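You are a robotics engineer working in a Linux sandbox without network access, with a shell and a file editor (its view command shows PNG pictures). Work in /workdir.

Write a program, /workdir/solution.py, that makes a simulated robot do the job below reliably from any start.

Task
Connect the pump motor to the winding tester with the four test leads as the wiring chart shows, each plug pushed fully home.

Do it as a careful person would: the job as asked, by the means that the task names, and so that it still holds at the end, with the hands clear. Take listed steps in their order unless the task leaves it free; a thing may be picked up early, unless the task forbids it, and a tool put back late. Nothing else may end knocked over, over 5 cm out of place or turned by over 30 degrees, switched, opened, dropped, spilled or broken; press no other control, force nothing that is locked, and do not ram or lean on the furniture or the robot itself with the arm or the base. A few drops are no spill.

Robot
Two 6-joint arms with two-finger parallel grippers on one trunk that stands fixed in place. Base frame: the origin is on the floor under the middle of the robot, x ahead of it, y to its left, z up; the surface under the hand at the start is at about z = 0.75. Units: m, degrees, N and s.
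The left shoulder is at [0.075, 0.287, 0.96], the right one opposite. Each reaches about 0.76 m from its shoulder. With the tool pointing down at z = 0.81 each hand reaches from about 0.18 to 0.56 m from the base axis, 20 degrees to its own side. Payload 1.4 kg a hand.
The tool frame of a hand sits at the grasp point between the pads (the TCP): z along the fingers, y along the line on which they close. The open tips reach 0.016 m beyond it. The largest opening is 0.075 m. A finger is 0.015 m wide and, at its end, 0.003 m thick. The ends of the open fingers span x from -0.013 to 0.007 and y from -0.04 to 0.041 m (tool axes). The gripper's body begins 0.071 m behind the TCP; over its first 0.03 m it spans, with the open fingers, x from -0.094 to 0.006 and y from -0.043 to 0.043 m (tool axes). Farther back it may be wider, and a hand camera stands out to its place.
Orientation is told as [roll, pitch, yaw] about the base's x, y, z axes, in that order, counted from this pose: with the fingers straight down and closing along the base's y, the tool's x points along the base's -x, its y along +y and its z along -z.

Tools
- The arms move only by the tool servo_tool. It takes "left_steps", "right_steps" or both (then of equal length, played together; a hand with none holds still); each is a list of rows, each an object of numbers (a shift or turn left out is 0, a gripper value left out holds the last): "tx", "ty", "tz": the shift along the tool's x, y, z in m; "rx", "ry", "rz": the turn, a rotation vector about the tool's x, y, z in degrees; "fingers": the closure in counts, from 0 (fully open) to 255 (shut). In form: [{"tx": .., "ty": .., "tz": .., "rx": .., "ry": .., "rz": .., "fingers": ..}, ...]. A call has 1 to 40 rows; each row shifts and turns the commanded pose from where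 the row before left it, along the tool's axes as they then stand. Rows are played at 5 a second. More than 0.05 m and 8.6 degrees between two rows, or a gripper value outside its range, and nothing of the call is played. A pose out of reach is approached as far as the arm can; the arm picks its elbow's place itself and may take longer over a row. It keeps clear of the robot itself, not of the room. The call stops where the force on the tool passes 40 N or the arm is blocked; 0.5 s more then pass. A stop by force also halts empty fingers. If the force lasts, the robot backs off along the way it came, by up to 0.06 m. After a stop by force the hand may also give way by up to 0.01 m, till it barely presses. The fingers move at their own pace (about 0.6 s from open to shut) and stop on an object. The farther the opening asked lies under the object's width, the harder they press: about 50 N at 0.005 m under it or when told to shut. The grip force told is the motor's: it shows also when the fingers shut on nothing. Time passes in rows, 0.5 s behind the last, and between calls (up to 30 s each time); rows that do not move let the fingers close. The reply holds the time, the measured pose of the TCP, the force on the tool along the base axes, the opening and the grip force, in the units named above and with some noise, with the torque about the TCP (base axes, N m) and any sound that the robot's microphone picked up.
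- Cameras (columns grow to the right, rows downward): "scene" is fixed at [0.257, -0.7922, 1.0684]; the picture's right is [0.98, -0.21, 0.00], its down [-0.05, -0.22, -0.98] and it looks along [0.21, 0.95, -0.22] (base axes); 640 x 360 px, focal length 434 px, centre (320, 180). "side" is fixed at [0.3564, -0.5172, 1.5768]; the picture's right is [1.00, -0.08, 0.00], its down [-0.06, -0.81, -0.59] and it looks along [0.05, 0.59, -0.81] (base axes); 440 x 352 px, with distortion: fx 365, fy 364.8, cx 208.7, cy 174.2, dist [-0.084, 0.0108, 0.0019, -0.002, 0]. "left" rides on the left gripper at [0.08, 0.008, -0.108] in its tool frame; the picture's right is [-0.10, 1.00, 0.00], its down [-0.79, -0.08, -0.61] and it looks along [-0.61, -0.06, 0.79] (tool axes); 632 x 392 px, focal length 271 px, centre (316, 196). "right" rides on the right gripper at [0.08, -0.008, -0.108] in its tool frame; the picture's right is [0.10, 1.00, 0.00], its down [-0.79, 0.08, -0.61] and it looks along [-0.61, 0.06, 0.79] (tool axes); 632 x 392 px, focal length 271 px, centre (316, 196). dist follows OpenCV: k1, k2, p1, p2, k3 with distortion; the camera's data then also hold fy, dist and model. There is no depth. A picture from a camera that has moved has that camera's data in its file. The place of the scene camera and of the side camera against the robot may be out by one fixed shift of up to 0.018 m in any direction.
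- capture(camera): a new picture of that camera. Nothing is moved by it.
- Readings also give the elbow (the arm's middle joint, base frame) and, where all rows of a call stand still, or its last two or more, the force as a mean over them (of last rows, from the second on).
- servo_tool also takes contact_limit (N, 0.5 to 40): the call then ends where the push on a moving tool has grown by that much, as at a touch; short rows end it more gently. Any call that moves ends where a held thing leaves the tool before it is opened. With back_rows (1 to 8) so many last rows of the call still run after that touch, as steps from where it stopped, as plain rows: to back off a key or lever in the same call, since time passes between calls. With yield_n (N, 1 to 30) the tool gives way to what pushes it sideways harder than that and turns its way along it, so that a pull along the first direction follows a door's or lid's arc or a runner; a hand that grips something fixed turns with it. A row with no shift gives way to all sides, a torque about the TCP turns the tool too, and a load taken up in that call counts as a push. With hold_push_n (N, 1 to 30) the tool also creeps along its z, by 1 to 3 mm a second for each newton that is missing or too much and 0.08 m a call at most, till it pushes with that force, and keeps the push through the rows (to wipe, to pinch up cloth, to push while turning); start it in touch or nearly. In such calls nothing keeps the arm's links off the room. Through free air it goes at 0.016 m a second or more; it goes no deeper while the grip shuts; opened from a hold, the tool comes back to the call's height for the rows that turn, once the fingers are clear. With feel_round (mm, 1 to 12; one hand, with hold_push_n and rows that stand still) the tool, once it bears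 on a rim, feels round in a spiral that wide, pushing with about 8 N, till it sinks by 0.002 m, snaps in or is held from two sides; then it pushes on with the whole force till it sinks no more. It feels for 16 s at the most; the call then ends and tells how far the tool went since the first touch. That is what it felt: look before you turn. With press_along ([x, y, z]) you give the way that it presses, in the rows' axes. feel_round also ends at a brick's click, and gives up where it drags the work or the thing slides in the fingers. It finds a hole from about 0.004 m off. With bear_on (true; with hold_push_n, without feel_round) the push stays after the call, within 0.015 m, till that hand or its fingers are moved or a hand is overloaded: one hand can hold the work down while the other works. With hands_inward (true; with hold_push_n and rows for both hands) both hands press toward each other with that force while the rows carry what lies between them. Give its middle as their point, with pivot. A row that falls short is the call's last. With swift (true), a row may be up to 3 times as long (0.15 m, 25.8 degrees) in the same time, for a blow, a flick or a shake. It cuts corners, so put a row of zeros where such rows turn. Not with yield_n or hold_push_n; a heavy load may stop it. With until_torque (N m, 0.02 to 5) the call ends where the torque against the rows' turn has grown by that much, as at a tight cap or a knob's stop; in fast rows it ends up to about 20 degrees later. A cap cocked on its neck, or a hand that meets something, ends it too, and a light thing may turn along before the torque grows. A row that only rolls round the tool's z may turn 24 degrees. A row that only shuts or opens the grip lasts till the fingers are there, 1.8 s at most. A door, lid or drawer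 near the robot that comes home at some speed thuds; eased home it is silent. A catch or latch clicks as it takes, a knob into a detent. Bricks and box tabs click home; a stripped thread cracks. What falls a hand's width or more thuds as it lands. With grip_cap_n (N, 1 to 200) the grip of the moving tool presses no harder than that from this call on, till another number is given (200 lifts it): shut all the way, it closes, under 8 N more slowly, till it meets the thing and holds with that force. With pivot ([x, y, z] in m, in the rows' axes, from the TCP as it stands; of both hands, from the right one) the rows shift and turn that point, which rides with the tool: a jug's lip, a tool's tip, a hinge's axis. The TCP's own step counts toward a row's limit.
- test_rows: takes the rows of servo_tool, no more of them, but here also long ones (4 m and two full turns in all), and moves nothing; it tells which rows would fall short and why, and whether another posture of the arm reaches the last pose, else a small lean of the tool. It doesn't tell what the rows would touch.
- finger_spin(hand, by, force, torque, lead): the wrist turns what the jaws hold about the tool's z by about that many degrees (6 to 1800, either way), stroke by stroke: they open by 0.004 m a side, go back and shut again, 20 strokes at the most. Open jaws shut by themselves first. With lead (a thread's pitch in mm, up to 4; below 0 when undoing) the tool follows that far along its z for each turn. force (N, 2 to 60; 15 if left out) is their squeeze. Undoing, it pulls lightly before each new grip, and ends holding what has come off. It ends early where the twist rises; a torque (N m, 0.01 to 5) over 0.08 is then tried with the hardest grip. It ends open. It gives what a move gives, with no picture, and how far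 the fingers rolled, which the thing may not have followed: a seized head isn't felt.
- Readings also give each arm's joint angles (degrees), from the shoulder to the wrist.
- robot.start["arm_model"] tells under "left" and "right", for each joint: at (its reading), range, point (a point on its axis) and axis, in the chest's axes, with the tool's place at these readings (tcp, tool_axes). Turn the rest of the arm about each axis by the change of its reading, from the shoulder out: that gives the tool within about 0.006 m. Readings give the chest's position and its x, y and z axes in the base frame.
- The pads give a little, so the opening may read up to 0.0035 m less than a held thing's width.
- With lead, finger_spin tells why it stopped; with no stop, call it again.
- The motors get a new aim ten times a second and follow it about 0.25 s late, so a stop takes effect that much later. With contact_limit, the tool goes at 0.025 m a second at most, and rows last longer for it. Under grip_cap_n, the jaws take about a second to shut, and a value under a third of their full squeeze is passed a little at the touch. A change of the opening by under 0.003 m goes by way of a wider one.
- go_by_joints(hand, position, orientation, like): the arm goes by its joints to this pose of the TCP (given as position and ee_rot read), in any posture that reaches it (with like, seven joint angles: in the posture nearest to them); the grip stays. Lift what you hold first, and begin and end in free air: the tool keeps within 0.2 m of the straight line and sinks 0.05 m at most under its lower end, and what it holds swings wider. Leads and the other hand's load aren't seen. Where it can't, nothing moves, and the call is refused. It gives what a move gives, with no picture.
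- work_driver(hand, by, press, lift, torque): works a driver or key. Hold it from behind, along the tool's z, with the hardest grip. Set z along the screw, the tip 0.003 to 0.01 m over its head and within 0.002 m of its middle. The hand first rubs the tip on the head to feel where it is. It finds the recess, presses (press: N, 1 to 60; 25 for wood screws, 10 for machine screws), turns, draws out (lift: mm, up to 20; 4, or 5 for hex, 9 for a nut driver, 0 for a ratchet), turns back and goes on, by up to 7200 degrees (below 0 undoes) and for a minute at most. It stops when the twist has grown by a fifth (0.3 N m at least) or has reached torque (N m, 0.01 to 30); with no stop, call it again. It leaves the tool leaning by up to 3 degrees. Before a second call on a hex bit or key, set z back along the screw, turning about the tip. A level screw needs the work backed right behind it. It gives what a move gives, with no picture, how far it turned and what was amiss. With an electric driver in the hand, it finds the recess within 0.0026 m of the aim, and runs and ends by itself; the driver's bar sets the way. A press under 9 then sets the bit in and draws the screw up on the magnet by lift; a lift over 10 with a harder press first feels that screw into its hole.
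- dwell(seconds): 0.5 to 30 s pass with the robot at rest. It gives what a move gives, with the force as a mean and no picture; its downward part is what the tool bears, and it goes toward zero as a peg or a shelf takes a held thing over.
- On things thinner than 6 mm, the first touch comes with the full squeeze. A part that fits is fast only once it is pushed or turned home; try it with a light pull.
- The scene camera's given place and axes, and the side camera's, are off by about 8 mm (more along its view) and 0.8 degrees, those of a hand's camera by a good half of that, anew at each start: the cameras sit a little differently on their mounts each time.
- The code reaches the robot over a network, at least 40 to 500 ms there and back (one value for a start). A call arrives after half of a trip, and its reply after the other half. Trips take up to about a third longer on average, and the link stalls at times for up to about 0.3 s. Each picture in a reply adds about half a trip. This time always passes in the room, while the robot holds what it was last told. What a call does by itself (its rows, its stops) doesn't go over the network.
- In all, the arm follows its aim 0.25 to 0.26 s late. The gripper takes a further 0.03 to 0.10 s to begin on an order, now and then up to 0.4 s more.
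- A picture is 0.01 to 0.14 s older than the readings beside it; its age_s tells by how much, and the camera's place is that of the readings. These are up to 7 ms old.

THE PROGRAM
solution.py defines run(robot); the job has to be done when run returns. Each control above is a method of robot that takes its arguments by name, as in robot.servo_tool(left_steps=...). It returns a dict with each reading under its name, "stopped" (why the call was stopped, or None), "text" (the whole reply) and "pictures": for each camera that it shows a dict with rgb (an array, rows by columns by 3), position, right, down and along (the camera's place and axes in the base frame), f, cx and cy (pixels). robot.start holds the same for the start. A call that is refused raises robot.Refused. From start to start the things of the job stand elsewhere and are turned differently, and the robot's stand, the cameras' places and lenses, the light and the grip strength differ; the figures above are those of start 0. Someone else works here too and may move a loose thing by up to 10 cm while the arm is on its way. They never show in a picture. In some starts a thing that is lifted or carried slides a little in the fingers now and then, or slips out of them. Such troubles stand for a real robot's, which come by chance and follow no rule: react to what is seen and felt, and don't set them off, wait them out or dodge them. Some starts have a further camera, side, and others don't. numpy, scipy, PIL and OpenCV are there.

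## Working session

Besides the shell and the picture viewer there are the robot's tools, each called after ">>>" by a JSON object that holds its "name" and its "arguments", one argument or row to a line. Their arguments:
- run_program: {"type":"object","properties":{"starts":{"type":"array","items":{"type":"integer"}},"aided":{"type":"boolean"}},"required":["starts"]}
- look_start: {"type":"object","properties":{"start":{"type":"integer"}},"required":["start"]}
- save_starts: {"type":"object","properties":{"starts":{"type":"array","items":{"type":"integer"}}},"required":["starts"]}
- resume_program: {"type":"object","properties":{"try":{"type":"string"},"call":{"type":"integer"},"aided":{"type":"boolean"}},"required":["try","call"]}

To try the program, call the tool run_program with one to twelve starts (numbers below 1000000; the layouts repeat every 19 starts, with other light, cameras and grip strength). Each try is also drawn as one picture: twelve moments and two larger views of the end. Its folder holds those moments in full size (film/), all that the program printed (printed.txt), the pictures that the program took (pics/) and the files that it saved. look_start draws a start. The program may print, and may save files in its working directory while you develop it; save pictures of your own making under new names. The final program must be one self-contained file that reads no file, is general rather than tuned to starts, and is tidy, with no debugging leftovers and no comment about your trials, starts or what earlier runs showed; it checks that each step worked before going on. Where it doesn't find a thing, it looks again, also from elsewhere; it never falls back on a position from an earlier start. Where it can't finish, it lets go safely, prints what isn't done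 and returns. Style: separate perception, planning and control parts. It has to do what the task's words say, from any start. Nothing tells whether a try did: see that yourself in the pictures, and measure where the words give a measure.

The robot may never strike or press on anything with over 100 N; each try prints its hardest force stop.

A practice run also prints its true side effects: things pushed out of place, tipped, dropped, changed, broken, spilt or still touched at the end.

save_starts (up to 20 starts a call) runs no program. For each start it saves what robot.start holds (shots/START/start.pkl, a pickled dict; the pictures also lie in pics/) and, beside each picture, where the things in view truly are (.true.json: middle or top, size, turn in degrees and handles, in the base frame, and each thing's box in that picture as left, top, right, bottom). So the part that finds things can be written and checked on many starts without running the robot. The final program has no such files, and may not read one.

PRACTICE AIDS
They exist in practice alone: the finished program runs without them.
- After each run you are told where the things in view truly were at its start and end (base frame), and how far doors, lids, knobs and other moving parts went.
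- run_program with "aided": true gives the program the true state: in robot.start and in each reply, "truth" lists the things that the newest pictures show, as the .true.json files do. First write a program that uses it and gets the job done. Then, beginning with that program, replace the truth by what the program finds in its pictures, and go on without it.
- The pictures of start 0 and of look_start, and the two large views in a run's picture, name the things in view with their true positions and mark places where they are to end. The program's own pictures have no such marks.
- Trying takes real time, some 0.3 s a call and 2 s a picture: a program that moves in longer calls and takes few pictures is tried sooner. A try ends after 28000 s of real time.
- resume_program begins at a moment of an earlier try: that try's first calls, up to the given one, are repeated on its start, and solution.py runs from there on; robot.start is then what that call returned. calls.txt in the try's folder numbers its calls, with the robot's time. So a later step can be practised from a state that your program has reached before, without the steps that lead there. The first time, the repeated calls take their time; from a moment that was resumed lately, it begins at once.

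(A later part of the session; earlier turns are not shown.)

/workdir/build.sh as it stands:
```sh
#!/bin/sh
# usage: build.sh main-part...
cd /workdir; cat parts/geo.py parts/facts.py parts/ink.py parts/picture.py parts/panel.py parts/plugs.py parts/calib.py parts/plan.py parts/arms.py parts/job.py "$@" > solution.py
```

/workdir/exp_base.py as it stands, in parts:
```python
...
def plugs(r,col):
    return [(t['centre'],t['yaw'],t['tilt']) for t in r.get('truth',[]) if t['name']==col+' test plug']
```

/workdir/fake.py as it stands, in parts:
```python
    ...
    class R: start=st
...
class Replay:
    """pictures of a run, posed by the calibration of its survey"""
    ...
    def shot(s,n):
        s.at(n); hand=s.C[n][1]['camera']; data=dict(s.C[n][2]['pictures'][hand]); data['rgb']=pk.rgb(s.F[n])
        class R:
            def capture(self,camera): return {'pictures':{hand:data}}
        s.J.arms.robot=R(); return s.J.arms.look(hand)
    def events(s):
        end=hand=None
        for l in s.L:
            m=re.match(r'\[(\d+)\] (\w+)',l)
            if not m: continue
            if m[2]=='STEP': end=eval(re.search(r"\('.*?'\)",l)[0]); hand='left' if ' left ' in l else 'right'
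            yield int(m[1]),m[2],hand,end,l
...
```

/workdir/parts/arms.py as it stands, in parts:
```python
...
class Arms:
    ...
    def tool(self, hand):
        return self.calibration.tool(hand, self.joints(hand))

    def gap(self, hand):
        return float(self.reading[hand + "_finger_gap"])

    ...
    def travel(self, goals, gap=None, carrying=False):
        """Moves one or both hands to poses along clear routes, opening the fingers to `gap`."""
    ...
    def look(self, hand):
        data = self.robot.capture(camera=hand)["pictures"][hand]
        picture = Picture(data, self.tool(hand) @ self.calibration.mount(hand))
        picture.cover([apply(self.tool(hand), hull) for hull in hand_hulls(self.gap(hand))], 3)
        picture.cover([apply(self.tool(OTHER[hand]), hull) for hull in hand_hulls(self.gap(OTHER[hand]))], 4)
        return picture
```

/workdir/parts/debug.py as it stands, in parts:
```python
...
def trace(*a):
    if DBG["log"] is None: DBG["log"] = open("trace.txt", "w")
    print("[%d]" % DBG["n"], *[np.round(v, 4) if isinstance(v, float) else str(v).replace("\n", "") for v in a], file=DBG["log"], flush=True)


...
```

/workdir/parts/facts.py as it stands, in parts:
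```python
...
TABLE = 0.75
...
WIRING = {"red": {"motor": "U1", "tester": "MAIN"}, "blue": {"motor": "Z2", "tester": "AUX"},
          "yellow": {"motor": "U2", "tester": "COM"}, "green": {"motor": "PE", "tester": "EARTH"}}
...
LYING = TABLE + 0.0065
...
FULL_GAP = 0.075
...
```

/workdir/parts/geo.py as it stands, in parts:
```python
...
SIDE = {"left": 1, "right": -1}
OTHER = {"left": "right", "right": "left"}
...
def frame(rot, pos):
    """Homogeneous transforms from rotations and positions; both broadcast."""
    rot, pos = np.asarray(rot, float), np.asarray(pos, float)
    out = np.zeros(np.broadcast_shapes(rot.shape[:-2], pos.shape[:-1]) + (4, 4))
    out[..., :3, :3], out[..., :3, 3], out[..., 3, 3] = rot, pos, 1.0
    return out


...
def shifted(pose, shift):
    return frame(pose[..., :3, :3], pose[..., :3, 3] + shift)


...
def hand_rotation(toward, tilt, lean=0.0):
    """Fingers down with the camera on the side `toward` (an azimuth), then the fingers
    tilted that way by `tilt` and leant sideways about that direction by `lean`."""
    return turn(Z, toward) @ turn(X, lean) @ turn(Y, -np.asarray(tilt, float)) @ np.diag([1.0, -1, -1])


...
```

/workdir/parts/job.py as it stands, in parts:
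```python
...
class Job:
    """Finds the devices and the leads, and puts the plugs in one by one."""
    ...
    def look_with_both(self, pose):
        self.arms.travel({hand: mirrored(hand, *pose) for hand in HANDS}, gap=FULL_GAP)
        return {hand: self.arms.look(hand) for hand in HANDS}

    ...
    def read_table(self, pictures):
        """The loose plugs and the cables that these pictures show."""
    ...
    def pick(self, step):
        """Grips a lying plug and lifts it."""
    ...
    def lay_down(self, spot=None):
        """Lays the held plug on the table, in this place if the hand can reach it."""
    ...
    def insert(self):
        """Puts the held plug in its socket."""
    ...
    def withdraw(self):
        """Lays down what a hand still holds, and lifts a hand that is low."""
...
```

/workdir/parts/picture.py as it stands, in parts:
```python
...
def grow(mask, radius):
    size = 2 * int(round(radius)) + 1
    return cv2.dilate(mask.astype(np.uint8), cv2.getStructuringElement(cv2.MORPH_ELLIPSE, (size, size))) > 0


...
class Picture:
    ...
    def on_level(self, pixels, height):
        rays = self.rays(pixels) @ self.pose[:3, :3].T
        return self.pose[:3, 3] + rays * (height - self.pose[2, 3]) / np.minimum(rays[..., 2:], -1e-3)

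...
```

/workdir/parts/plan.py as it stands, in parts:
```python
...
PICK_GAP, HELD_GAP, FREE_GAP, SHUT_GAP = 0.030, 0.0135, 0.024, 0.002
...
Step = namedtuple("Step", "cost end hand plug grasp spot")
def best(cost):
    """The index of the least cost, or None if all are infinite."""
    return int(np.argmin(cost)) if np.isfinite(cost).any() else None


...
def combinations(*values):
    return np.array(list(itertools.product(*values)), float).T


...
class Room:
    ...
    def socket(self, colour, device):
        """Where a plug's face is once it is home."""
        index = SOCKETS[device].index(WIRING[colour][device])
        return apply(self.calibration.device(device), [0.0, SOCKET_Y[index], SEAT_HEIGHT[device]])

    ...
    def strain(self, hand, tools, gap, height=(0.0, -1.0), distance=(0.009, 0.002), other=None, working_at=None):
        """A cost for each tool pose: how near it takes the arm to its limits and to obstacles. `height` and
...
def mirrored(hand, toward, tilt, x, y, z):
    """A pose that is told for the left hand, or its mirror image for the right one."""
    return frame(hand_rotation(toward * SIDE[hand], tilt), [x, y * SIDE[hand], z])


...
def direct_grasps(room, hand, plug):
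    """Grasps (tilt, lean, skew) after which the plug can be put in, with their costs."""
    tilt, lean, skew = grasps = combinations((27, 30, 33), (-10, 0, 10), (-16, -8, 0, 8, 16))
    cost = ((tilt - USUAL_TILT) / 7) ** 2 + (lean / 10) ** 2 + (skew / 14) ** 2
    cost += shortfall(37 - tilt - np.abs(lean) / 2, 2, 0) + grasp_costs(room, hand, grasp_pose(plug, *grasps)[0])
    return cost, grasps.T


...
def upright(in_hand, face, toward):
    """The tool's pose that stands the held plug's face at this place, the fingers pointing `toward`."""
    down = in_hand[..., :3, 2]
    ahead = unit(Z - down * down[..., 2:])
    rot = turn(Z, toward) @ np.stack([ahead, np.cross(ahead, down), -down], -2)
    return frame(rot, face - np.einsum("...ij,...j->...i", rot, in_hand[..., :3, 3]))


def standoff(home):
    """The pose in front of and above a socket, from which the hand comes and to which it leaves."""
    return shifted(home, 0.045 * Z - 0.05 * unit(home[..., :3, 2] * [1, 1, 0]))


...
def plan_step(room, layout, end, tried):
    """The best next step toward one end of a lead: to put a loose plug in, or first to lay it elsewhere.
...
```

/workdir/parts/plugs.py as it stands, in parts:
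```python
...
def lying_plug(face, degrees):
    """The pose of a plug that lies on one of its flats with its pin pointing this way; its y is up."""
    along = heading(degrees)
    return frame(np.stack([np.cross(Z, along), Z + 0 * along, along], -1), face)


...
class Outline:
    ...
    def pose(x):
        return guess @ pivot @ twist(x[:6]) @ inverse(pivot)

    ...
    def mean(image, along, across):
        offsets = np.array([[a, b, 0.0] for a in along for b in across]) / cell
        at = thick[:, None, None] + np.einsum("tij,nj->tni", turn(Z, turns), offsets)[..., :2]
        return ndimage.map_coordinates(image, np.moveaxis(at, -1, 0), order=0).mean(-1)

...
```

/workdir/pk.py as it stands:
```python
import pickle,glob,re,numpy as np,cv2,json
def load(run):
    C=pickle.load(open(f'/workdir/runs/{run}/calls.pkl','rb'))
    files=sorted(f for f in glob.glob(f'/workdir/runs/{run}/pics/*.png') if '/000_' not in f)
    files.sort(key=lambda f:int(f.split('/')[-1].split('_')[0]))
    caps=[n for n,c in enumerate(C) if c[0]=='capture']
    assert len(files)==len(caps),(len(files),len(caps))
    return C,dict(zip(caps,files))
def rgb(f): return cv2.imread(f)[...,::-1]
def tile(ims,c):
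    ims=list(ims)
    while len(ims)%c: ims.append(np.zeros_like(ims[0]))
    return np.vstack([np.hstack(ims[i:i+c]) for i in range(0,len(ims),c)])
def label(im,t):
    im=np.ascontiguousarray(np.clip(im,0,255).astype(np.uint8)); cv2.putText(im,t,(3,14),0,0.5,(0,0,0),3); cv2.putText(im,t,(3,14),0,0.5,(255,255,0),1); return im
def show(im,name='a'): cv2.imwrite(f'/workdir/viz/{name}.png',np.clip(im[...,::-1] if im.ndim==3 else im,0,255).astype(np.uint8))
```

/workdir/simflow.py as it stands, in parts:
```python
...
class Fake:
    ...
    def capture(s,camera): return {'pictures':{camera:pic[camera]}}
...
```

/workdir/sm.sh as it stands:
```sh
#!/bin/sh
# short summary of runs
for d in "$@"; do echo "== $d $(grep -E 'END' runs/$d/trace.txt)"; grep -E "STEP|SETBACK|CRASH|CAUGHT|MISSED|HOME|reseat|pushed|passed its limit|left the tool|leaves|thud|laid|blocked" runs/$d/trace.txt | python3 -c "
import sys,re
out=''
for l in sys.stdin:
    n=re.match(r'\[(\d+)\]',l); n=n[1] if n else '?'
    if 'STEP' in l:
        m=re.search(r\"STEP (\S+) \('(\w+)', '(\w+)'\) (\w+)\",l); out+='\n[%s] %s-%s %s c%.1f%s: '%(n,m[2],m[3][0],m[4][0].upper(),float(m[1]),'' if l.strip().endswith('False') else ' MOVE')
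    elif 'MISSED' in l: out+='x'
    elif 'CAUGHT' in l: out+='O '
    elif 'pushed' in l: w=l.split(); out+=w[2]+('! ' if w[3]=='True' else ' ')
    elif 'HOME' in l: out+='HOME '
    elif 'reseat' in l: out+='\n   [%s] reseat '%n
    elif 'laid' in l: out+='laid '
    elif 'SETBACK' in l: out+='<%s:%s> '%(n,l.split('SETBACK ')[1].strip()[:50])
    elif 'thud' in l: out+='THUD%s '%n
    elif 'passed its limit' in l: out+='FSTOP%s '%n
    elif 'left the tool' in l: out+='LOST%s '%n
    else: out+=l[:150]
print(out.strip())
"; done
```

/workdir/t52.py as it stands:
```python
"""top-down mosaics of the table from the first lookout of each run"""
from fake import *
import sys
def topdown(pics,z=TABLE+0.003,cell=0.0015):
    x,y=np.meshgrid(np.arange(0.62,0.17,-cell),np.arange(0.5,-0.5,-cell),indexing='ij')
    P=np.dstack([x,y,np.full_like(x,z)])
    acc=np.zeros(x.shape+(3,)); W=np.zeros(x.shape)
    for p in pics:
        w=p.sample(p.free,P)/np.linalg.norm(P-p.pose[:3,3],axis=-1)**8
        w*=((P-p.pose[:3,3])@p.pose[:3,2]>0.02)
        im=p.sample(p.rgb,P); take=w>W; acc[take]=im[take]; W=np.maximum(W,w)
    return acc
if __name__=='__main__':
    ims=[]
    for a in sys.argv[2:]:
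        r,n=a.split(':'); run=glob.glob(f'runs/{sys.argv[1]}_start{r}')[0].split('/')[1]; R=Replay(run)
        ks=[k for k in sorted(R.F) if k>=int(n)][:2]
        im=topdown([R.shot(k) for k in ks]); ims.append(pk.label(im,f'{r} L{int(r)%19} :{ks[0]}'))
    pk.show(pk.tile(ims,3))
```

```bash
cd /workdir && cp -r parts parts_old5 && cat > exp1.py <<'E'


VARIANT = 1


def high_pose(room, hand, tool, place):
    toward, tilt, lean = combinations(range(-180, 180, 10), range(0, 121, 10), range(-40, 41, 10))
    tools = frame(hand_rotation(toward, tilt, lean), place)
    cost = Rotation.from_matrix(tools[:, :3, :3] @ tool[:3, :3].T).magnitude() + room.strain(hand, tools, HELD_GAP)
    return tools[best(cost)]


def work(self):
    arms = self.arms
    for colour, device in (("red", "motor"), ("blue", "tester")):
        self.withdraw()
        pictures = list(self.look_with_both(self.LOOKOUTS[0]).values())
        self.layout = self.read_table(pictures)
        step = plan_step(self.room, self.layout, (colour, device), [])
        side = 1 if colour == "red" else -1
        hand = "left" if side > 0 else "right"
        options = [(direct_grasps(self.room, hand, p)[0].min(), i) for i, p in enumerate(self.layout.plugs[colour])]
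        cost, i = min(options)
        plug = self.layout.plugs[colour][i]
        c, g = (direct_grasps if np.isfinite(cost) else carrying_grasps)(self.room, hand, plug)
        step = Step(cost, (colour, device), hand, plug, g[c.argmin()], None)
        trace("STEP", step.cost, step.end, step.hand, step.plug[:3, 3], False)
        try:
            self.pick(step)
            far = np.percentile(side * self.layout.cables[colour][:, 1], 98)
            y0 = side * plug[1, 3]
            if VARIANT == 1:
                places = [(0.36, y0 + 0.05, 0.98), (0.36, far - 0.08, 1.18), (0.36, far - 0.08, 1.36), (0.38, far + 0.1, 1.36)]
            else:
                places = [(0.36, y0 + 0.1, 0.95), (0.36, far + 0.15, 1.08), (0.36, min(far + 0.45, 0.72), 1.12)]
            for x, y, z in places:
                arms.travel({hand: high_pose(self.room, hand, arms.tool(hand), [x, side * y, z])}, carrying=True)
                trace("lifted", arms.tool(hand)[:3, 3])
                arms.robot.capture(camera="scene")
            home = upright(self.hold.gripped, self.room.socket(colour, device), 0.0)
            arms.travel({hand: shifted(standoff(home), 0.02 * Z)}, carrying=True)
            arms.robot.capture(camera="scene")
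            arms.look(OTHER[hand])
            self.insert()
        except Setback as s:
            trace("SETBACK", s)
    self.withdraw()
    self.look_with_both(self.LOOKOUTS[0])
    self.look_with_both(self.LOOKOUTS[1])


Job.work = work
E
./build.sh parts/debug.py exp1.py && python3 -c "import solution"
```

```text
(no output)
```

>>> {"name": "run_program", "arguments": {
  "starts": [5,6,8,16],
  "aided": true
}}

```text
start 5: the program ran to its end; ended at 188 s after 122 calls; force stops 0; side effects: none; picture: runs/014_start5/film.png
truly, at the start (base frame, m): red test lead middle [0.357, 0.303, 0.753]; red test plug middle [0.31, 0.143, 0.756], turned 171.0 degrees; red test plug middle [0.351, 0.139, 0.756], turned 175.0 degrees; blue test lead middle [0.444, -0.227, 0.753]; blue test plug middle [0.427, -0.063, 0.756], turned -2.0 degrees; blue test plug middle [0.471, -0.064, 0.756], turned -2.0 degrees; yellow test lead middle [0.389, 0.269, 0.754]; yellow test plug middle [0.394, 0.103, 0.756], turned -171.0 degrees; yellow test plug middle [0.437, 0.111, 0.756], turned -169.0 degrees; green test lead middle [0.422, -0.157, 0.753]; green test plug middle [0.4, 0.008, 0.756], turned -1.0 degrees; green test plug middle [0.444, 0.008, 0.756], turned -1.0 degrees
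truly, at the end (base frame, m): red test lead middle [0.56, 0.371, 0.8]; red test plug middle [0.376, 0.516, 0.756], turned 62.0 degrees; red test plug middle [0.552, 0.23, 0.808], turned 91.0 degrees; blue test lead middle [0.533, -0.242, 0.789]; blue test plug middle [0.421, -0.496, 0.756], turned 161.0 degrees; blue test plug middle [0.559, -0.03, 0.816], turned 91.0 degrees; yellow test lead middle [0.409, 0.27, 0.753]; yellow test plug middle [0.395, 0.103, 0.756], turned -177.0 degrees; yellow test plug middle [0.437, 0.111, 0.756], turned -168.0 degrees; green test lead middle [0.415, -0.168, 0.753]; green test plug middle [0.399, -0.016, 0.756], turned -5.0 degrees; green test plug middle [0.445, 0.007, 0.756], turned -2.0 degrees
Not done: the red lead is not plugged home in MAIN on the tester.
Not done: the yellow lead is not plugged home in U2 on the motor.
Not done: the yellow lead is not plugged home in COM on the tester.
Not done: the blue lead is not plugged home in Z2 on the motor.
Not done: the green lead is not plugged home in EARTH on the tester.
Not done: the green lead is not plugged home in PE on the motor.

start 6: the program ran to its end; ended at 159 s after 123 calls; force stops 0; side effects: none; picture: runs/014_start6/film.png
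truly, at the start (base frame, m): red test lead middle [0.345, 0.127, 0.753]; red test plug middle [0.277, -0.022, 0.756], turned 162.0 degrees; red test plug middle [0.316, -0.034, 0.756], turned 177.0 degrees; blue test lead middle [0.273, -0.284, 0.752]; blue test plug middle [0.265, -0.119, 0.756], turned -5.0 degrees; blue test plug middle [0.309, -0.122, 0.756], turned -5.0 degrees; yellow test lead middle [0.392, 0.121, 0.753]; yellow test plug middle [0.363, -0.043, 0.756], turned 174.0 degrees; yellow test plug middle [0.406, -0.044, 0.756], turned 177.0 degrees; green test lead middle [0.38, -0.302, 0.753]; green test plug middle [0.363, -0.137, 0.756], turned -2.0 degrees; green test plug middle [0.407, -0.138, 0.756], turned -2.0 degrees
truly, at the end (base frame, m): red test lead middle [0.547, 0.224, 0.801]; red test plug middle [0.502, 0.08, 0.808], turned 92.0 degrees; red test plug middle [0.417, 0.389, 0.756], turned -115.0 degrees; blue test lead middle [0.548, -0.297, 0.803]; blue test plug middle [0.382, -0.445, 0.757], turned 119.0 degrees; blue test plug middle [0.509, -0.18, 0.816], turned 87.0 degrees; yellow test lead middle [0.413, 0.161, 0.755]; yellow test plug middle [0.376, 0.056, 0.756], turned -166.0 degrees; yellow test plug middle [0.408, -0.039, 0.756], turned 178.0 degrees; green test lead middle [0.381, -0.302, 0.753]; green test plug middle [0.363, -0.137, 0.756], turned -2.0 degrees; green test plug middle [0.407, -0.138, 0.756], turned -2.0 degrees
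Not done: the red lead is not plugged home in MAIN on the tester.
Not done: the yellow lead is not plugged home in U2 on the motor.
Not done: the yellow lead is not plugged home in COM on the tester.
Not done: the blue lead is not plugged home in Z2 on the motor.
Not done: the green lead is not plugged home in EARTH on the tester.
Not done: the green lead is not plugged home in PE on the motor.

start 8: the program ran to its end; ended at 156 s after 122 calls; force stops 0; side effects: none; picture: runs/014_start8/film.png
truly, at the start (base frame, m): red test lead middle [0.329, 0.122, 0.754]; red test plug middle [0.266, -0.03, 0.756], turned 171.0 degrees; red test plug middle [0.308, -0.043, 0.756], turned 164.0 degrees; blue test lead middle [0.31, -0.278, 0.753]; blue test plug middle [0.262, -0.12, 0.756], turned 8.0 degrees; blue test plug middle [0.306, -0.113, 0.756], turned 8.0 degrees; yellow test lead middle [0.296, 0.125, 0.753]; yellow test plug middle [0.367, -0.024, 0.757], turned -144.0 degrees; yellow test plug middle [0.41, 0.003, 0.757], turned -146.0 degrees; green test lead middle [0.333, -0.406, 0.753]; green test plug middle [0.357, -0.241, 0.757], turned -15.0 degrees; green test plug middle [0.399, -0.254, 0.756], turned -16.0 degrees
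truly, at the end (base frame, m): red test lead middle [0.551, 0.212, 0.799]; red test plug middle [0.395, 0.39, 0.756], turned 56.0 degrees; red test plug middle [0.502, 0.081, 0.81], turned 93.0 degrees; blue test lead middle [0.555, -0.312, 0.804]; blue test plug middle [0.509, -0.18, 0.816], turned 89.0 degrees; blue test plug middle [0.422, -0.479, 0.756], turned -65.0 degrees; yellow test lead middle [0.423, 0.104, 0.784]; yellow test plug middle [0.329, 0.21, 0.757], turned -143.0 degrees; yellow test plug middle [0.277, 0.16, 0.756], turned -125.0 degrees; green test lead middle [0.326, -0.399, 0.753]; green test plug middle [0.344, -0.229, 0.756], turned -15.0 degrees; green test plug middle [0.399, -0.254, 0.756], turned -16.0 degrees
Not done: the red lead is not plugged home in MAIN on the tester.
Not done: the yellow lead is not plugged home in U2 on the motor.
Not done: the yellow lead is not plugged home in COM on the tester.
Not done: the blue lead is not plugged home in Z2 on the motor.
Not done: the green lead is not plugged home in EARTH on the tester.
Not done: the green lead is not plugged home in PE on the motor.

start 16: the program ran to its end; ended at 182 s after 141 calls; force stops 0; side effects: none; picture: runs/014_start16/film.png
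truly, at the start (base frame, m): red test lead middle [0.396, 0.214, 0.754]; red test plug middle [0.319, 0.071, 0.756], turned 173.0 degrees; red test plug middle [0.365, 0.05, 0.757], turned 163.0 degrees; blue test lead middle [0.389, -0.308, 0.753]; blue test plug middle [0.328, -0.154, 0.756], turned 14.0 degrees; blue test plug middle [0.371, -0.144, 0.756], turned 11.0 degrees; yellow test lead middle [0.373, 0.21, 0.754]; yellow test plug middle [0.413, 0.047, 0.756], turned -157.0 degrees; yellow test plug middle [0.452, 0.067, 0.757], turned -158.0 degrees; green test lead middle [0.445, -0.313, 0.753]; green test plug middle [0.42, -0.151, 0.756], turned 10.0 degrees; green test plug middle [0.464, -0.148, 0.756], turned 0.0 degrees
truly, at the end (base frame, m): red test lead middle [0.58, 0.272, 0.796]; red test plug middle [0.384, 0.331, 0.756], turned 112.0 degrees; red test plug middle [0.552, 0.13, 0.809], turned 92.0 degrees; blue test lead middle [0.528, -0.309, 0.799]; blue test plug middle [0.377, -0.525, 0.756], turned 139.0 degrees; blue test plug middle [0.559, -0.13, 0.817], turned 88.0 degrees; yellow test lead middle [0.452, 0.303, 0.755]; yellow test plug middle [0.409, 0.066, 0.756], turned 172.0 degrees; yellow test plug middle [0.347, 0.35, 0.757], turned 119.0 degrees; green test lead middle [0.38, -0.299, 0.753]; green test plug middle [0.421, -0.149, 0.756], turned -20.0 degrees; green test plug middle [0.465, -0.148, 0.756], turned -18.0 degrees
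Not done: the red lead is not plugged home in MAIN on the tester.
Not done: the yellow lead is not plugged home in U2 on the motor.
Not done: the yellow lead is not plugged home in COM on the tester.
Not done: the blue lead is not plugged home in Z2 on the motor.
Not done: the green lead is not plugged home in EARTH on the tester.
Not done: the green lead is not plugged home in PE on the motor.
```

```bash
cd /workdir && cat > t55.py <<'E'
from t52 import *
rows=[]
for r in sys.argv[2:]:
    run=f'{sys.argv[1]}_start{r}'; R=Replay(run)
    sc=[k for k in sorted(R.F) if R.C[k][1]['camera']=='scene']
    ks=sorted(R.F)[-4:]
    im=topdown([R.shot(k) for k in ks[:2]])
    rows.append(pk.label(im,run))
    rows.append(cv2.resize(np.hstack([pk.rgb(R.F[k])[:,100:500] for k in sc[:len(sc)//2]]),(1334,300),interpolation=cv2.INTER_AREA))
pk.show(np.vstack([np.hstack([a,b]) for a,b in zip(rows[::2],rows[1::2])]))
E
python3 t55.py 014 5 6 8 16; ./sm.sh 014_start5 014_start6 014_start8 014_start16; grep lifted runs/014_start8/trace.txt
```

```text
== 014_start5 [122] END 403.4547 20.9772
[23] red-m L c0.0: 11 O 17! HOME 
[71] blue-t R c0.0: 11 O 17! HOME
== 014_start6 [123] END 370.6164 20.6287
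[23] red-m L c0.3: 11 O 17! HOME 
[71] blue-t R c0.0: 11 O 17! HOME
== 014_start8 [122] END 379.9231 21.1629
[23] red-m L c0.3: THUD36 11 O 17 23 28! HOME 
[70] blue-t R c0.0: 11 O 17! HOME
== 014_start16 [141] END 421.3747 24.0942
[23] red-m L c0.0: 11 x11 O 17! HOME 
[81] blue-t R c0.0: 11 x11 O 17! HOME
[32] lifted [ 0.3606 -0.      0.9787]
[34] lifted [0.3596 0.163  1.181 ]
[36] lifted [0.3592 0.1637 1.3601]
[38] lifted [0.3812 0.3443 1.3595]
[79] lifted [ 0.3599 -0.155   0.9807]
[81] lifted [ 0.3616 -0.3094  1.1784]
[83] lifted [ 0.3588 -0.3111  1.3607]
[85] lifted [ 0.3799 -0.4912  1.3605]
```

View /workdir/viz/a.png

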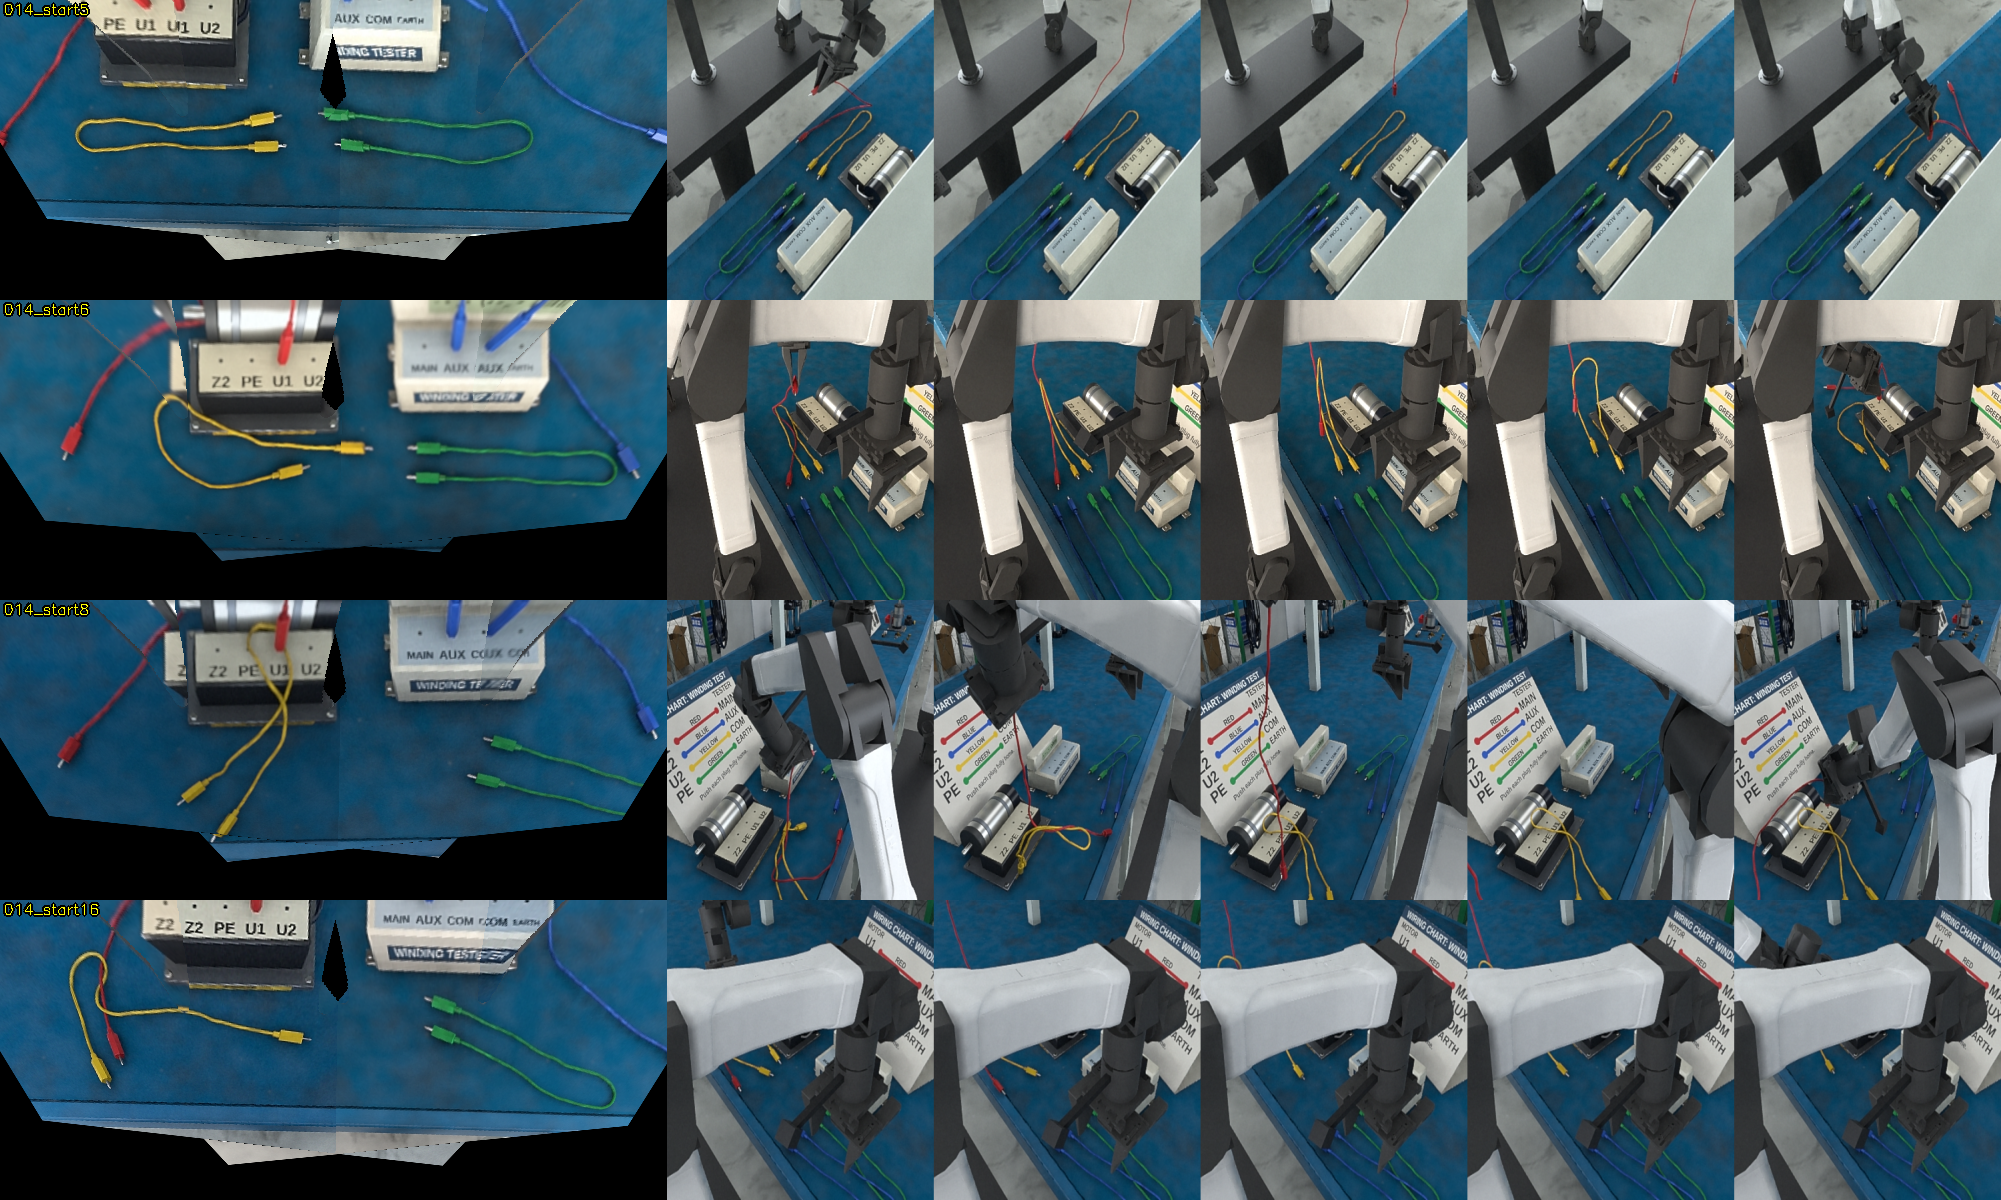

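```bash
cd /workdir && cat > exp2.py <<'E'


def near_pose(room, hand, tool, place):
    toward, tilt, lean = combinations(range(-180, 180, 10), range(0, 121, 10), range(-40, 41, 10))
    tools = frame(hand_rotation(toward, tilt, lean), place)
    cost = Rotation.from_matrix(tools[:, :3, :3] @ tool[:3, :3].T).magnitude() + room.strain(hand, tools, HELD_GAP)
    return tools[best(cost)]


def take(self, hand, colour):
    options = []
    for plug in self.layout.plugs[colour]:
        for extra, kind in ((0, direct_grasps), (3, carrying_grasps)):
            c, g = kind(self.room, hand, plug)
            options.append(Step(c.min() + extra, (colour, "motor"), hand, plug, g[c.argmin()], None))
    step = min(options, key=lambda s: s.cost)
    trace("STEP", step.cost, step.end, step.hand, step.plug[:3, 3], False)
    self.pick(step)
    return self.hold


def work(self):
    arms = self.arms
    travel = arms.travel
    for first, second, inner in (("red", "yellow", "right"), ("blue", "green", "left")):
        self.withdraw()
        outer = OTHER[inner]; side = SIDE[outer]
        self.layout = self.read_table(list(self.look_with_both(self.LOOKOUTS[0]).values()))
        try:
            held = take(self, inner, first)
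            tool = arms.tool(inner)
            arms.travel({inner: near_pose(self.room, inner, tool, [0.35, tool[1, 3] - side * 0.16, 0.85])}, carrying=True)
            arms.travel({outer: mirrored(outer, *self.LOOKOUTS[0])}, gap=FULL_GAP)
            self.layout = self.read_table([arms.look(outer)])
            arms.robot.capture(camera="scene")
            arms.travel = lambda goals, **k: None if list(goals) == [inner] else travel(goals, **k)
            take(self, outer, second)
            arms.travel = travel
            for yo, yi in ((0.3, None), (0.55, -0.25), (0.76, -0.36)):
                goals = {outer: near_pose(self.room, outer, arms.tool(outer), [0.37, side * yo, 0.88])}
                if yi: goals[inner] = near_pose(self.room, inner, arms.tool(inner), [0.37, side * yi, 0.88])
                arms.travel(goals, carrying=True)
                trace("drawn", arms.tool(outer)[:3, 3], arms.tool(inner)[:3, 3], arms.gap(outer), arms.gap(inner))
                arms.robot.capture(camera="scene")
            self.lay_down(lying_plug(np.array([0.40, side * 0.3, LYING]), -side * 90.0))
            arms.robot.capture(camera="scene")
            self.hold = held._replace(end=(first, "tester" if inner == "right" else "motor"))
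            self.insert()
        except Setback as s:
            arms.travel = travel
            trace("SETBACK", s)
        self.withdraw()
        self.look_with_both(self.LOOKOUTS[0])
        self.look_with_both(self.LOOKOUTS[1])
        break


Job.work = work
E
./build.sh parts/debug.py exp2.py && python3 -c "import solution"
```

```text
(no output)
```

>>> {"name": "run_program", "arguments": {
  "starts": [5,6,8,16],
  "aided": true
}}

```text
start 5: the program ran to its end; ended at 71 s after 47 calls; force stops 0; side effects: none; picture: runs/015_start5/film.png
truly, at the start (base frame, m): red test lead middle [0.357, 0.303, 0.753]; red test plug middle [0.31, 0.143, 0.756], turned 171.0 degrees; red test plug middle [0.351, 0.139, 0.756], turned 175.0 degrees; blue test lead middle [0.444, -0.227, 0.753]; blue test plug middle [0.427, -0.063, 0.756], turned -2.0 degrees; blue test plug middle [0.471, -0.064, 0.756], turned -2.0 degrees; yellow test lead middle [0.389, 0.269, 0.754]; yellow test plug middle [0.394, 0.103, 0.756], turned -171.0 degrees; yellow test plug middle [0.437, 0.111, 0.756], turned -169.0 degrees; green test lead middle [0.422, -0.157, 0.753]; green test plug middle [0.4, 0.008, 0.756], turned -1.0 degrees; green test plug middle [0.444, 0.008, 0.756], turned -1.0 degrees
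truly, at the end (base frame, m): red test lead middle [0.333, 0.221, 0.754]; red test plug middle [0.358, 0.034, 0.756], turned 164.0 degrees; red test plug middle [0.352, 0.137, 0.756], turned 160.0 degrees; blue test lead middle [0.444, -0.227, 0.753]; blue test plug middle [0.427, -0.063, 0.756], turned -2.0 degrees; blue test plug middle [0.471, -0.064, 0.756], turned -2.0 degrees; yellow test lead middle [0.388, 0.269, 0.754]; yellow test plug middle [0.394, 0.103, 0.756], turned -174.0 degrees; yellow test plug middle [0.437, 0.111, 0.756], turned -170.0 degrees; green test lead middle [0.422, -0.157, 0.753]; green test plug middle [0.4, 0.008, 0.756], turned -1.0 degrees; green test plug middle [0.444, 0.008, 0.756], turned -1.0 degrees
Not done: the red lead is not plugged home in U1 on the motor.
Not done: the red lead is not plugged home in MAIN on the tester.
Not done: the yellow lead is not plugged home in U2 on the motor.
Not done: the yellow lead is not plugged home in COM on the tester.
Not done: the blue lead is not plugged home in AUX on the tester.
Not done: the blue lead is not plugged home in Z2 on the motor.
Not done: the green lead is not plugged home in EARTH on the tester.
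Not done: the green lead is not plugged home in PE on the motor.

start 6: the program ran to its end; ended at 63 s after 51 calls; force stops 0; side effects: none; picture: runs/015_start6/film.png
truly, at the start (base frame, m): red test lead middle [0.345, 0.127, 0.753]; red test plug middle [0.277, -0.022, 0.756], turned 162.0 degrees; red test plug middle [0.316, -0.034, 0.756], turned 177.0 degrees; blue test lead middle [0.273, -0.284, 0.752]; blue test plug middle [0.265, -0.119, 0.756], turned -5.0 degrees; blue test plug middle [0.309, -0.122, 0.756], turned -5.0 degrees; yellow test lead middle [0.392, 0.121, 0.753]; yellow test plug middle [0.363, -0.043, 0.756], turned 174.0 degrees; yellow test plug middle [0.406, -0.044, 0.756], turned 177.0 degrees; green test lead middle [0.38, -0.302, 0.753]; green test plug middle [0.363, -0.137, 0.756], turned -2.0 degrees; green test plug middle [0.407, -0.138, 0.756], turned -2.0 degrees
truly, at the end (base frame, m): red test lead middle [0.347, 0.019, 0.753]; red test plug middle [0.276, -0.028, 0.756], turned -166.0 degrees; red test plug middle [0.341, -0.21, 0.756], turned 170.0 degrees; blue test lead middle [0.273, -0.284, 0.752]; blue test plug middle [0.265, -0.119, 0.756], turned -5.0 degrees; blue test plug middle [0.309, -0.122, 0.756], turned -5.0 degrees; yellow test lead middle [0.393, 0.121, 0.754]; yellow test plug middle [0.363, -0.043, 0.756], turned 174.0 degrees; yellow test plug middle [0.406, -0.044, 0.756], turned 177.0 degrees; green test lead middle [0.38, -0.303, 0.753]; green test plug middle [0.374, -0.139, 0.756], turned -6.0 degrees; green test plug middle [0.407, -0.138, 0.756], turned -2.0 degrees
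Not done: the red lead is not plugged home in U1 on the motor.
Not done: the red lead is not plugged home in MAIN on the tester.
Not done: the yellow lead is not plugged home in U2 on the motor.
Not done: the yellow lead is not plugged home in COM on the tester.
Not done: the blue lead is not plugged home in AUX on the tester.
Not done: the blue lead is not plugged home in Z2 on the motor.
Not done: the green lead is not plugged home in EARTH on the tester.
Not done: the green lead is not plugged home in PE on the motor.

start 8: the program ran to its end; ended at 61 s after 49 calls; force stops 0; side effects: none; picture: runs/015_start8/film.png
truly, at the start (base frame, m): red test lead middle [0.329, 0.122, 0.754]; red test plug middle [0.266, -0.03, 0.756], turned 171.0 degrees; red test plug middle [0.308, -0.043, 0.756], turned 164.0 degrees; blue test lead middle [0.31, -0.278, 0.753]; blue test plug middle [0.262, -0.12, 0.756], turned 8.0 degrees; blue test plug middle [0.306, -0.113, 0.756], turned 8.0 degrees; yellow test lead middle [0.296, 0.125, 0.753]; yellow test plug middle [0.367, -0.024, 0.757], turned -144.0 degrees; yellow test plug middle [0.41, 0.003, 0.757], turned -146.0 degrees; green test lead middle [0.333, -0.406, 0.753]; green test plug middle [0.357, -0.241, 0.757], turned -15.0 degrees; green test plug middle [0.399, -0.254, 0.756], turned -16.0 degrees
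truly, at the end (base frame, m): red test lead middle [0.319, -0.005, 0.758]; red test plug middle [0.417, -0.213, 0.756], turned -151.0 degrees; red test plug middle [0.308, -0.043, 0.756], turned 163.0 degrees; blue test lead middle [0.31, -0.278, 0.753]; blue test plug middle [0.262, -0.12, 0.756], turned 8.0 degrees; blue test plug middle [0.306, -0.113, 0.756], turned 8.0 degrees; yellow test lead middle [0.295, 0.124, 0.753]; yellow test plug middle [0.367, -0.024, 0.757], turned -144.0 degrees; yellow test plug middle [0.41, 0.003, 0.757], turned -144.0 degrees; green test lead middle [0.333, -0.406, 0.753]; green test plug middle [0.357, -0.241, 0.757], turned -15.0 degrees; green test plug middle [0.399, -0.254, 0.756], turned -16.0 degrees
Not done: the red lead is not plugged home in U1 on the motor.
Not done: the red lead is not plugged home in MAIN on the tester.
Not done: the yellow lead is not plugged home in U2 on the motor.
Not done: the yellow lead is not plugged home in COM on the tester.
Not done: the blue lead is not plugged home in AUX on the tester.
Not done: the blue lead is not plugged home in Z2 on the motor.
Not done: the green lead is not plugged home in EARTH on the tester.
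Not done: the green lead is not plugged home in PE on the motor.

start 16: the program ran to its end; ended at 98 s after 67 calls; force stops 0; side effects: none; picture: runs/015_start16/film.png
truly, at the start (base frame, m): red test lead middle [0.396, 0.214, 0.754]; red test plug middle [0.319, 0.071, 0.756], turned 173.0 degrees; red test plug middle [0.365, 0.05, 0.757], turned 163.0 degrees; blue test lead middle [0.389, -0.308, 0.753]; blue test plug middle [0.328, -0.154, 0.756], turned 14.0 degrees; blue test plug middle [0.371, -0.144, 0.756], turned 11.0 degrees; yellow test lead middle [0.373, 0.21, 0.754]; yellow test plug middle [0.413, 0.047, 0.756], turned -157.0 degrees; yellow test plug middle [0.452, 0.067, 0.757], turned -158.0 degrees; green test lead middle [0.445, -0.313, 0.753]; green test plug middle [0.42, -0.151, 0.756], turned 10.0 degrees; green test plug middle [0.464, -0.148, 0.756], turned 0.0 degrees
truly, at the end (base frame, m): red test lead middle [0.413, 0.036, 0.754]; red test plug middle [0.402, 0.203, 0.757], turned 169.0 degrees; red test plug middle [0.362, -0.083, 0.757], turned 6.0 degrees; blue test lead middle [0.389, -0.308, 0.753]; blue test plug middle [0.328, -0.154, 0.756], turned 14.0 degrees; blue test plug middle [0.371, -0.144, 0.756], turned 11.0 degrees; yellow test lead middle [0.378, 0.459, 0.754]; yellow test plug middle [0.354, 0.285, 0.756], turned -179.0 degrees; yellow test plug middle [0.384, 0.318, 0.758], turned 173.0 degrees; green test lead middle [0.445, -0.313, 0.753]; green test plug middle [0.42, -0.151, 0.756], turned 10.0 degrees; green test plug middle [0.464, -0.148, 0.756], turned 0.0 degrees
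Not done: the red lead is not plugged home in U1 on the motor.
Not done: the red lead is not plugged home in MAIN on the tester.
Not done: the yellow lead is not plugged home in U2 on the motor.
Not done: the yellow lead is not plugged home in COM on the tester.
Not done: the blue lead is not plugged home in AUX on the tester.
Not done: the blue lead is not plugged home in Z2 on the motor.
Not done: the green lead is not plugged home in EARTH on the tester.
Not done: the green lead is not plugged home in PE on the motor.
```

```bash
cd /workdir && ./sm.sh 015_start5 015_start6 015_start8 015_start16; cat > t55.py <<'E'
from t52 import *
rows=[]
for r in sys.argv[2:]:
    run=f'{sys.argv[1]}_start{r}'; R=Replay(run)
    ks=sorted(R.F)[-4:]
    rows.append(pk.label(topdown([R.shot(k) for k in ks]),run))
pk.show(pk.tile(rows,2))
E
python3 t55.py 015 5 6 8 16
```

```text
== 015_start5 [47] END 126.6052 7.4357
[23] red-m R c3.6: <33:the hand fell short> laid
== 015_start6 [51] END 130.6569 7.0177
[23] red-m R c1.1: 
[36] yellow-m L c0.6: <37:the hand fell short> laid
== 015_start8 [49] END 125.1414 8.2168
[23] red-m R c1.7: 
[34] yellow-m L c3.1: <35:the hand fell short> laid
== 015_start16 [67] END 242.3217 9.9171
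[23] red-m R c3.1: 
[35] yellow-m L c0.4: laid <53:the plug sits badly in the fingers> laid
```

View /workdir/viz/a.png

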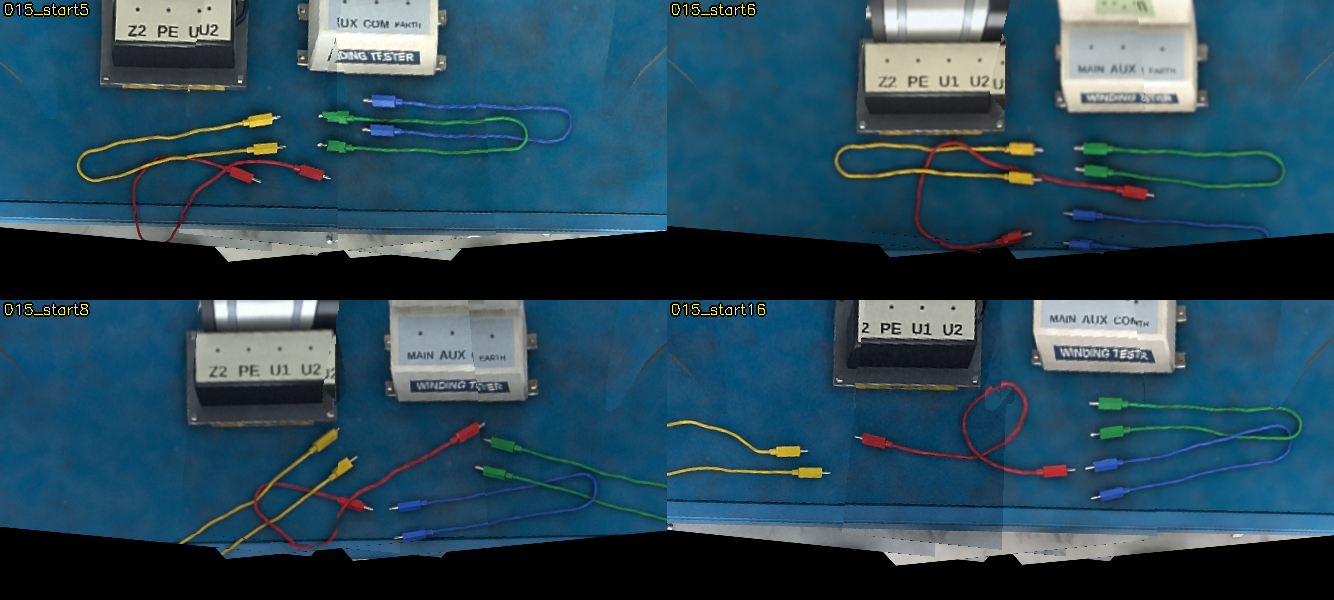

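```bash
cd /workdir && cat > t53.py <<'E'
from fake import *
def covered(picture, under, over):
    pieces, count = ndimage.label(picture.masks[under], np.ones((3, 3)))
    pieces[np.bincount(pieces.ravel())[pieces] < 25] = 0
    meeting = pieces * grow(picture.masks[over], 4)
    spots, count = ndimage.label(grow(meeting > 0, 12))
    found=[]
    for spot in range(1, count + 1):
        inside = (spots == spot) & (meeting > 0)
        if len(np.unique(meeting[inside])) > 1:
            found.append(picture.on_level(np.argwhere(inside).mean(0)[::-1], TABLE))
    return found
if __name__=='__main__':
  for run in sorted(glob.glob('runs/01[234]_start*'),key=lambda r:int(r.split('start')[1])%19):
    run=run.split('/')[1]; R=Replay(run); ks=[k for k in sorted(R.F) if k>=22][:2]; o=''
    for k in ks:
        p=R.shot(k); o+=' | '
        for a,b in itertools.permutations(WIRING,2):
            f=covered(p,a,b)
            if f: o+=f' {b[0]}>{a[0]}:'+','.join('%.2f'%np.linalg.norm(x-p.pose[:3,3]) for x in f)
    print(run[9:],'L%d'%(int(run[9:])%19),o)
E
python3 t53.py
```

```text
114 L0  |  | 
115 L1  |  |  b>g:0.36
116 L2  |  | 
117 L3  |  | 
118 L4  |  | 
100 L5  |  b>r:0.32 y>r:0.37,0.42 g>b:0.56 |  y>r:0.54 g>b:0.40
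5 L5  |  y>r:0.38,0.43 g>b:0.56 |  y>r:0.54 g>b:0.40
119 L5  |  y>r:0.38,0.43 g>b:0.56 |  b>r:0.48 y>r:0.54 g>b:0.39
6 L6  |  y>r:0.36 r>y:0.34 |  b>r:0.42 y>r:0.50 r>y:0.45
120 L6  |  b>r:0.34 y>r:0.37 r>y:0.35 |  y>r:0.51 r>y:0.45
101 L6  |  y>r:0.36 r>y:0.34 |  b>r:0.34 y>r:0.50 r>y:0.44
121 L7  |  | 
102 L7  |  |  g>b:1.41
103 L8  |  y>r:0.35,0.35 r>y:0.33,0.33 |  y>r:0.38,0.42 g>b:0.39,1.41 r>y:0.40,0.45 b>g:0.42
8 L8  |  b>r:0.33 y>r:0.35,0.34 r>y:0.32,0.32 |  y>r:0.38,0.42 g>b:0.38 r>y:0.39,0.44 b>g:0.41
122 L8  |  y>r:0.36,0.35 r>y:0.34,0.34 |  y>r:0.37,0.41 g>b:0.38 r>y:0.39,0.44 b>g:0.42
123 L9  |  b>g:0.45 |  b>g:0.40
104 L9  |  b>g:0.44 |  g>b:0.39 b>g:0.40
105 L10  |  g>b:0.52 b>g:0.52 |  g>b:0.38 b>g:0.42,0.38
106 L11  |  | 
107 L12  |  r>y:0.36 | 
108 L13  |  | 
109 L14  |  y>r:0.36 |  y>r:0.47
110 L15  |  |  b>r:0.45 r>b:0.51
111 L16  |  b>r:0.34 y>r:0.35,0.37 r>y:0.38,0.36 |  y>r:0.51,0.45 g>b:0.47 r>y:0.50,0.44 b>g:0.43
16 L16  |  y>r:0.35,0.37 r>y:0.38,0.36 |  y>r:0.51,0.45 g>b:0.48 r>y:0.50,0.44 b>g:0.43
112 L17  |  y>r:0.35,0.36 r>y:0.36 |  y>r:0.40,0.48
113 L18  |  |  g>b:1.39
```

```bash
cd /workdir && cat > t56.py <<'E'
from fake import *
seen=set()
for run in sorted(glob.glob('runs/01[23]_start*'),key=lambda r:int(r.split('start')[1])%19):
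    run=run.split('/')[1]; L=int(run[9:])%19
    if L in seen: continue
    seen.add(L); R=Replay(run); mid=(R.true['motor']+R.true['tester'])/2
    P={(t['name'][0],tuple(t['centre'])) for k in sorted(R.F) if k<24 for t in R.C[k][2]['truth'] if 'plug' in t['name']}
    P=sorted((c,round(p[0]-mid[0],3),round(p[1]-mid[1],3)) for c,p in P if p[0]-mid[0]>-0.125 and abs(p[1]-mid[1])<0.13)
    Q=[]
    for p in P:
        if not any(q[0]==p[0] and abs(q[1]-p[1])<0.01 for q in Q): Q.append(p)
    print(L,mid[:2].round(3),*['%s(%.3f,%.3f)'%q for q in Q])
# inclined loose plugs in run 013
for run in sorted(glob.glob('runs/013_start*')):
    run=run.split('/')[1]; R=Replay(run); o=[]
    for n,ev,hand,end,l in R.events():
        if ev=='STEP':
            T={(t['name'][0],round(t['centre'][2],3),t['tilt']) for k in (n-1,n) for t in R.C[k][2].get('truth',[]) if 'plug' in t['name'] and t['centre'][2]<0.8 and (t['tilt']<86 or t['centre'][2]>0.7585)}
            if T: o.append(f'{n}:'+','.join('%s%d/%d'%(c,1000*(z-0.75),t) for c,z,t in T))
    print(run[9:],*o)
E
python3 t56.py | cut -c1-220
```

```text
0 [0.556 0.05 ] g(-0.114,-0.093) y(-0.095,0.039)
1 [0.506 0.   ] y(-0.096,0.114)
2 [ 0.556 -0.05 ] g(-0.114,-0.091) y(-0.114,0.028)
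3 [0.556 0.   ] r(-0.095,-0.006) r(-0.058,-0.030)
4 [ 0.556 -0.1  ] g(-0.093,-0.101) y(-0.100,0.046)
5 [0.556 0.1  ] g(-0.112,-0.092) y(-0.119,0.011)
6 [ 0.506 -0.05 ] g(-0.099,-0.088) y(-0.100,0.006)
7 [0.556 0.05 ] g(-0.116,-0.016) g(-0.076,0.002) y(-0.123,0.106)
8 [ 0.506 -0.05 ] y(-0.096,0.053)
9 [0.556 0.05 ] b(-0.097,0.002) g(-0.084,-0.107) y(-0.101,0.086)
10 [ 0.556 -0.05 ] g(-0.087,-0.079)
11 [0.556 0.05 ] g(-0.120,-0.083) g(-0.083,-0.059) y(-0.113,0.064)
12 [0.556 0.1  ] g(-0.124,-0.021) g(-0.086,0.001)
13 [ 0.556 -0.1  ] y(-0.109,0.053)
14 [0.556 0.1  ] g(-0.125,-0.126) y(-0.120,0.066)
15 [0.556 0.05 ] g(-0.095,-0.097) y(-0.118,0.102)
16 [0.556 0.   ] y(-0.104,0.067)
17 [ 0.556 -0.05 ] g(-0.109,-0.027)
18 [0.506 0.   ] g(-0.086,-0.117) y(-0.112,0.055)
112
113 302:g10/67
114
115
116
117
118
119 93:y8/81 108:y9/98 145:y9/71 152:y9/71 168:y10/69 175:y10/69 211:y10/69 229:y10/69 262:g12/83,y10/69 297:y10/70,g8/84 323:y10/69,g14/57 330:y10/69,g13/59 337:g13/60,y10/69 355:g13/61 390:g21/28
120 106:y8/83 131:y7/84,y7/85 144:y7/85 156:y8/83,y7/85 591:y8/84
121
122 162:y11/98 428:y10/71 450:y10/67 457:y10/67 470:y10/67 483:y10/67 496:y10/67 503:y10/67 510:y10/67
123
```

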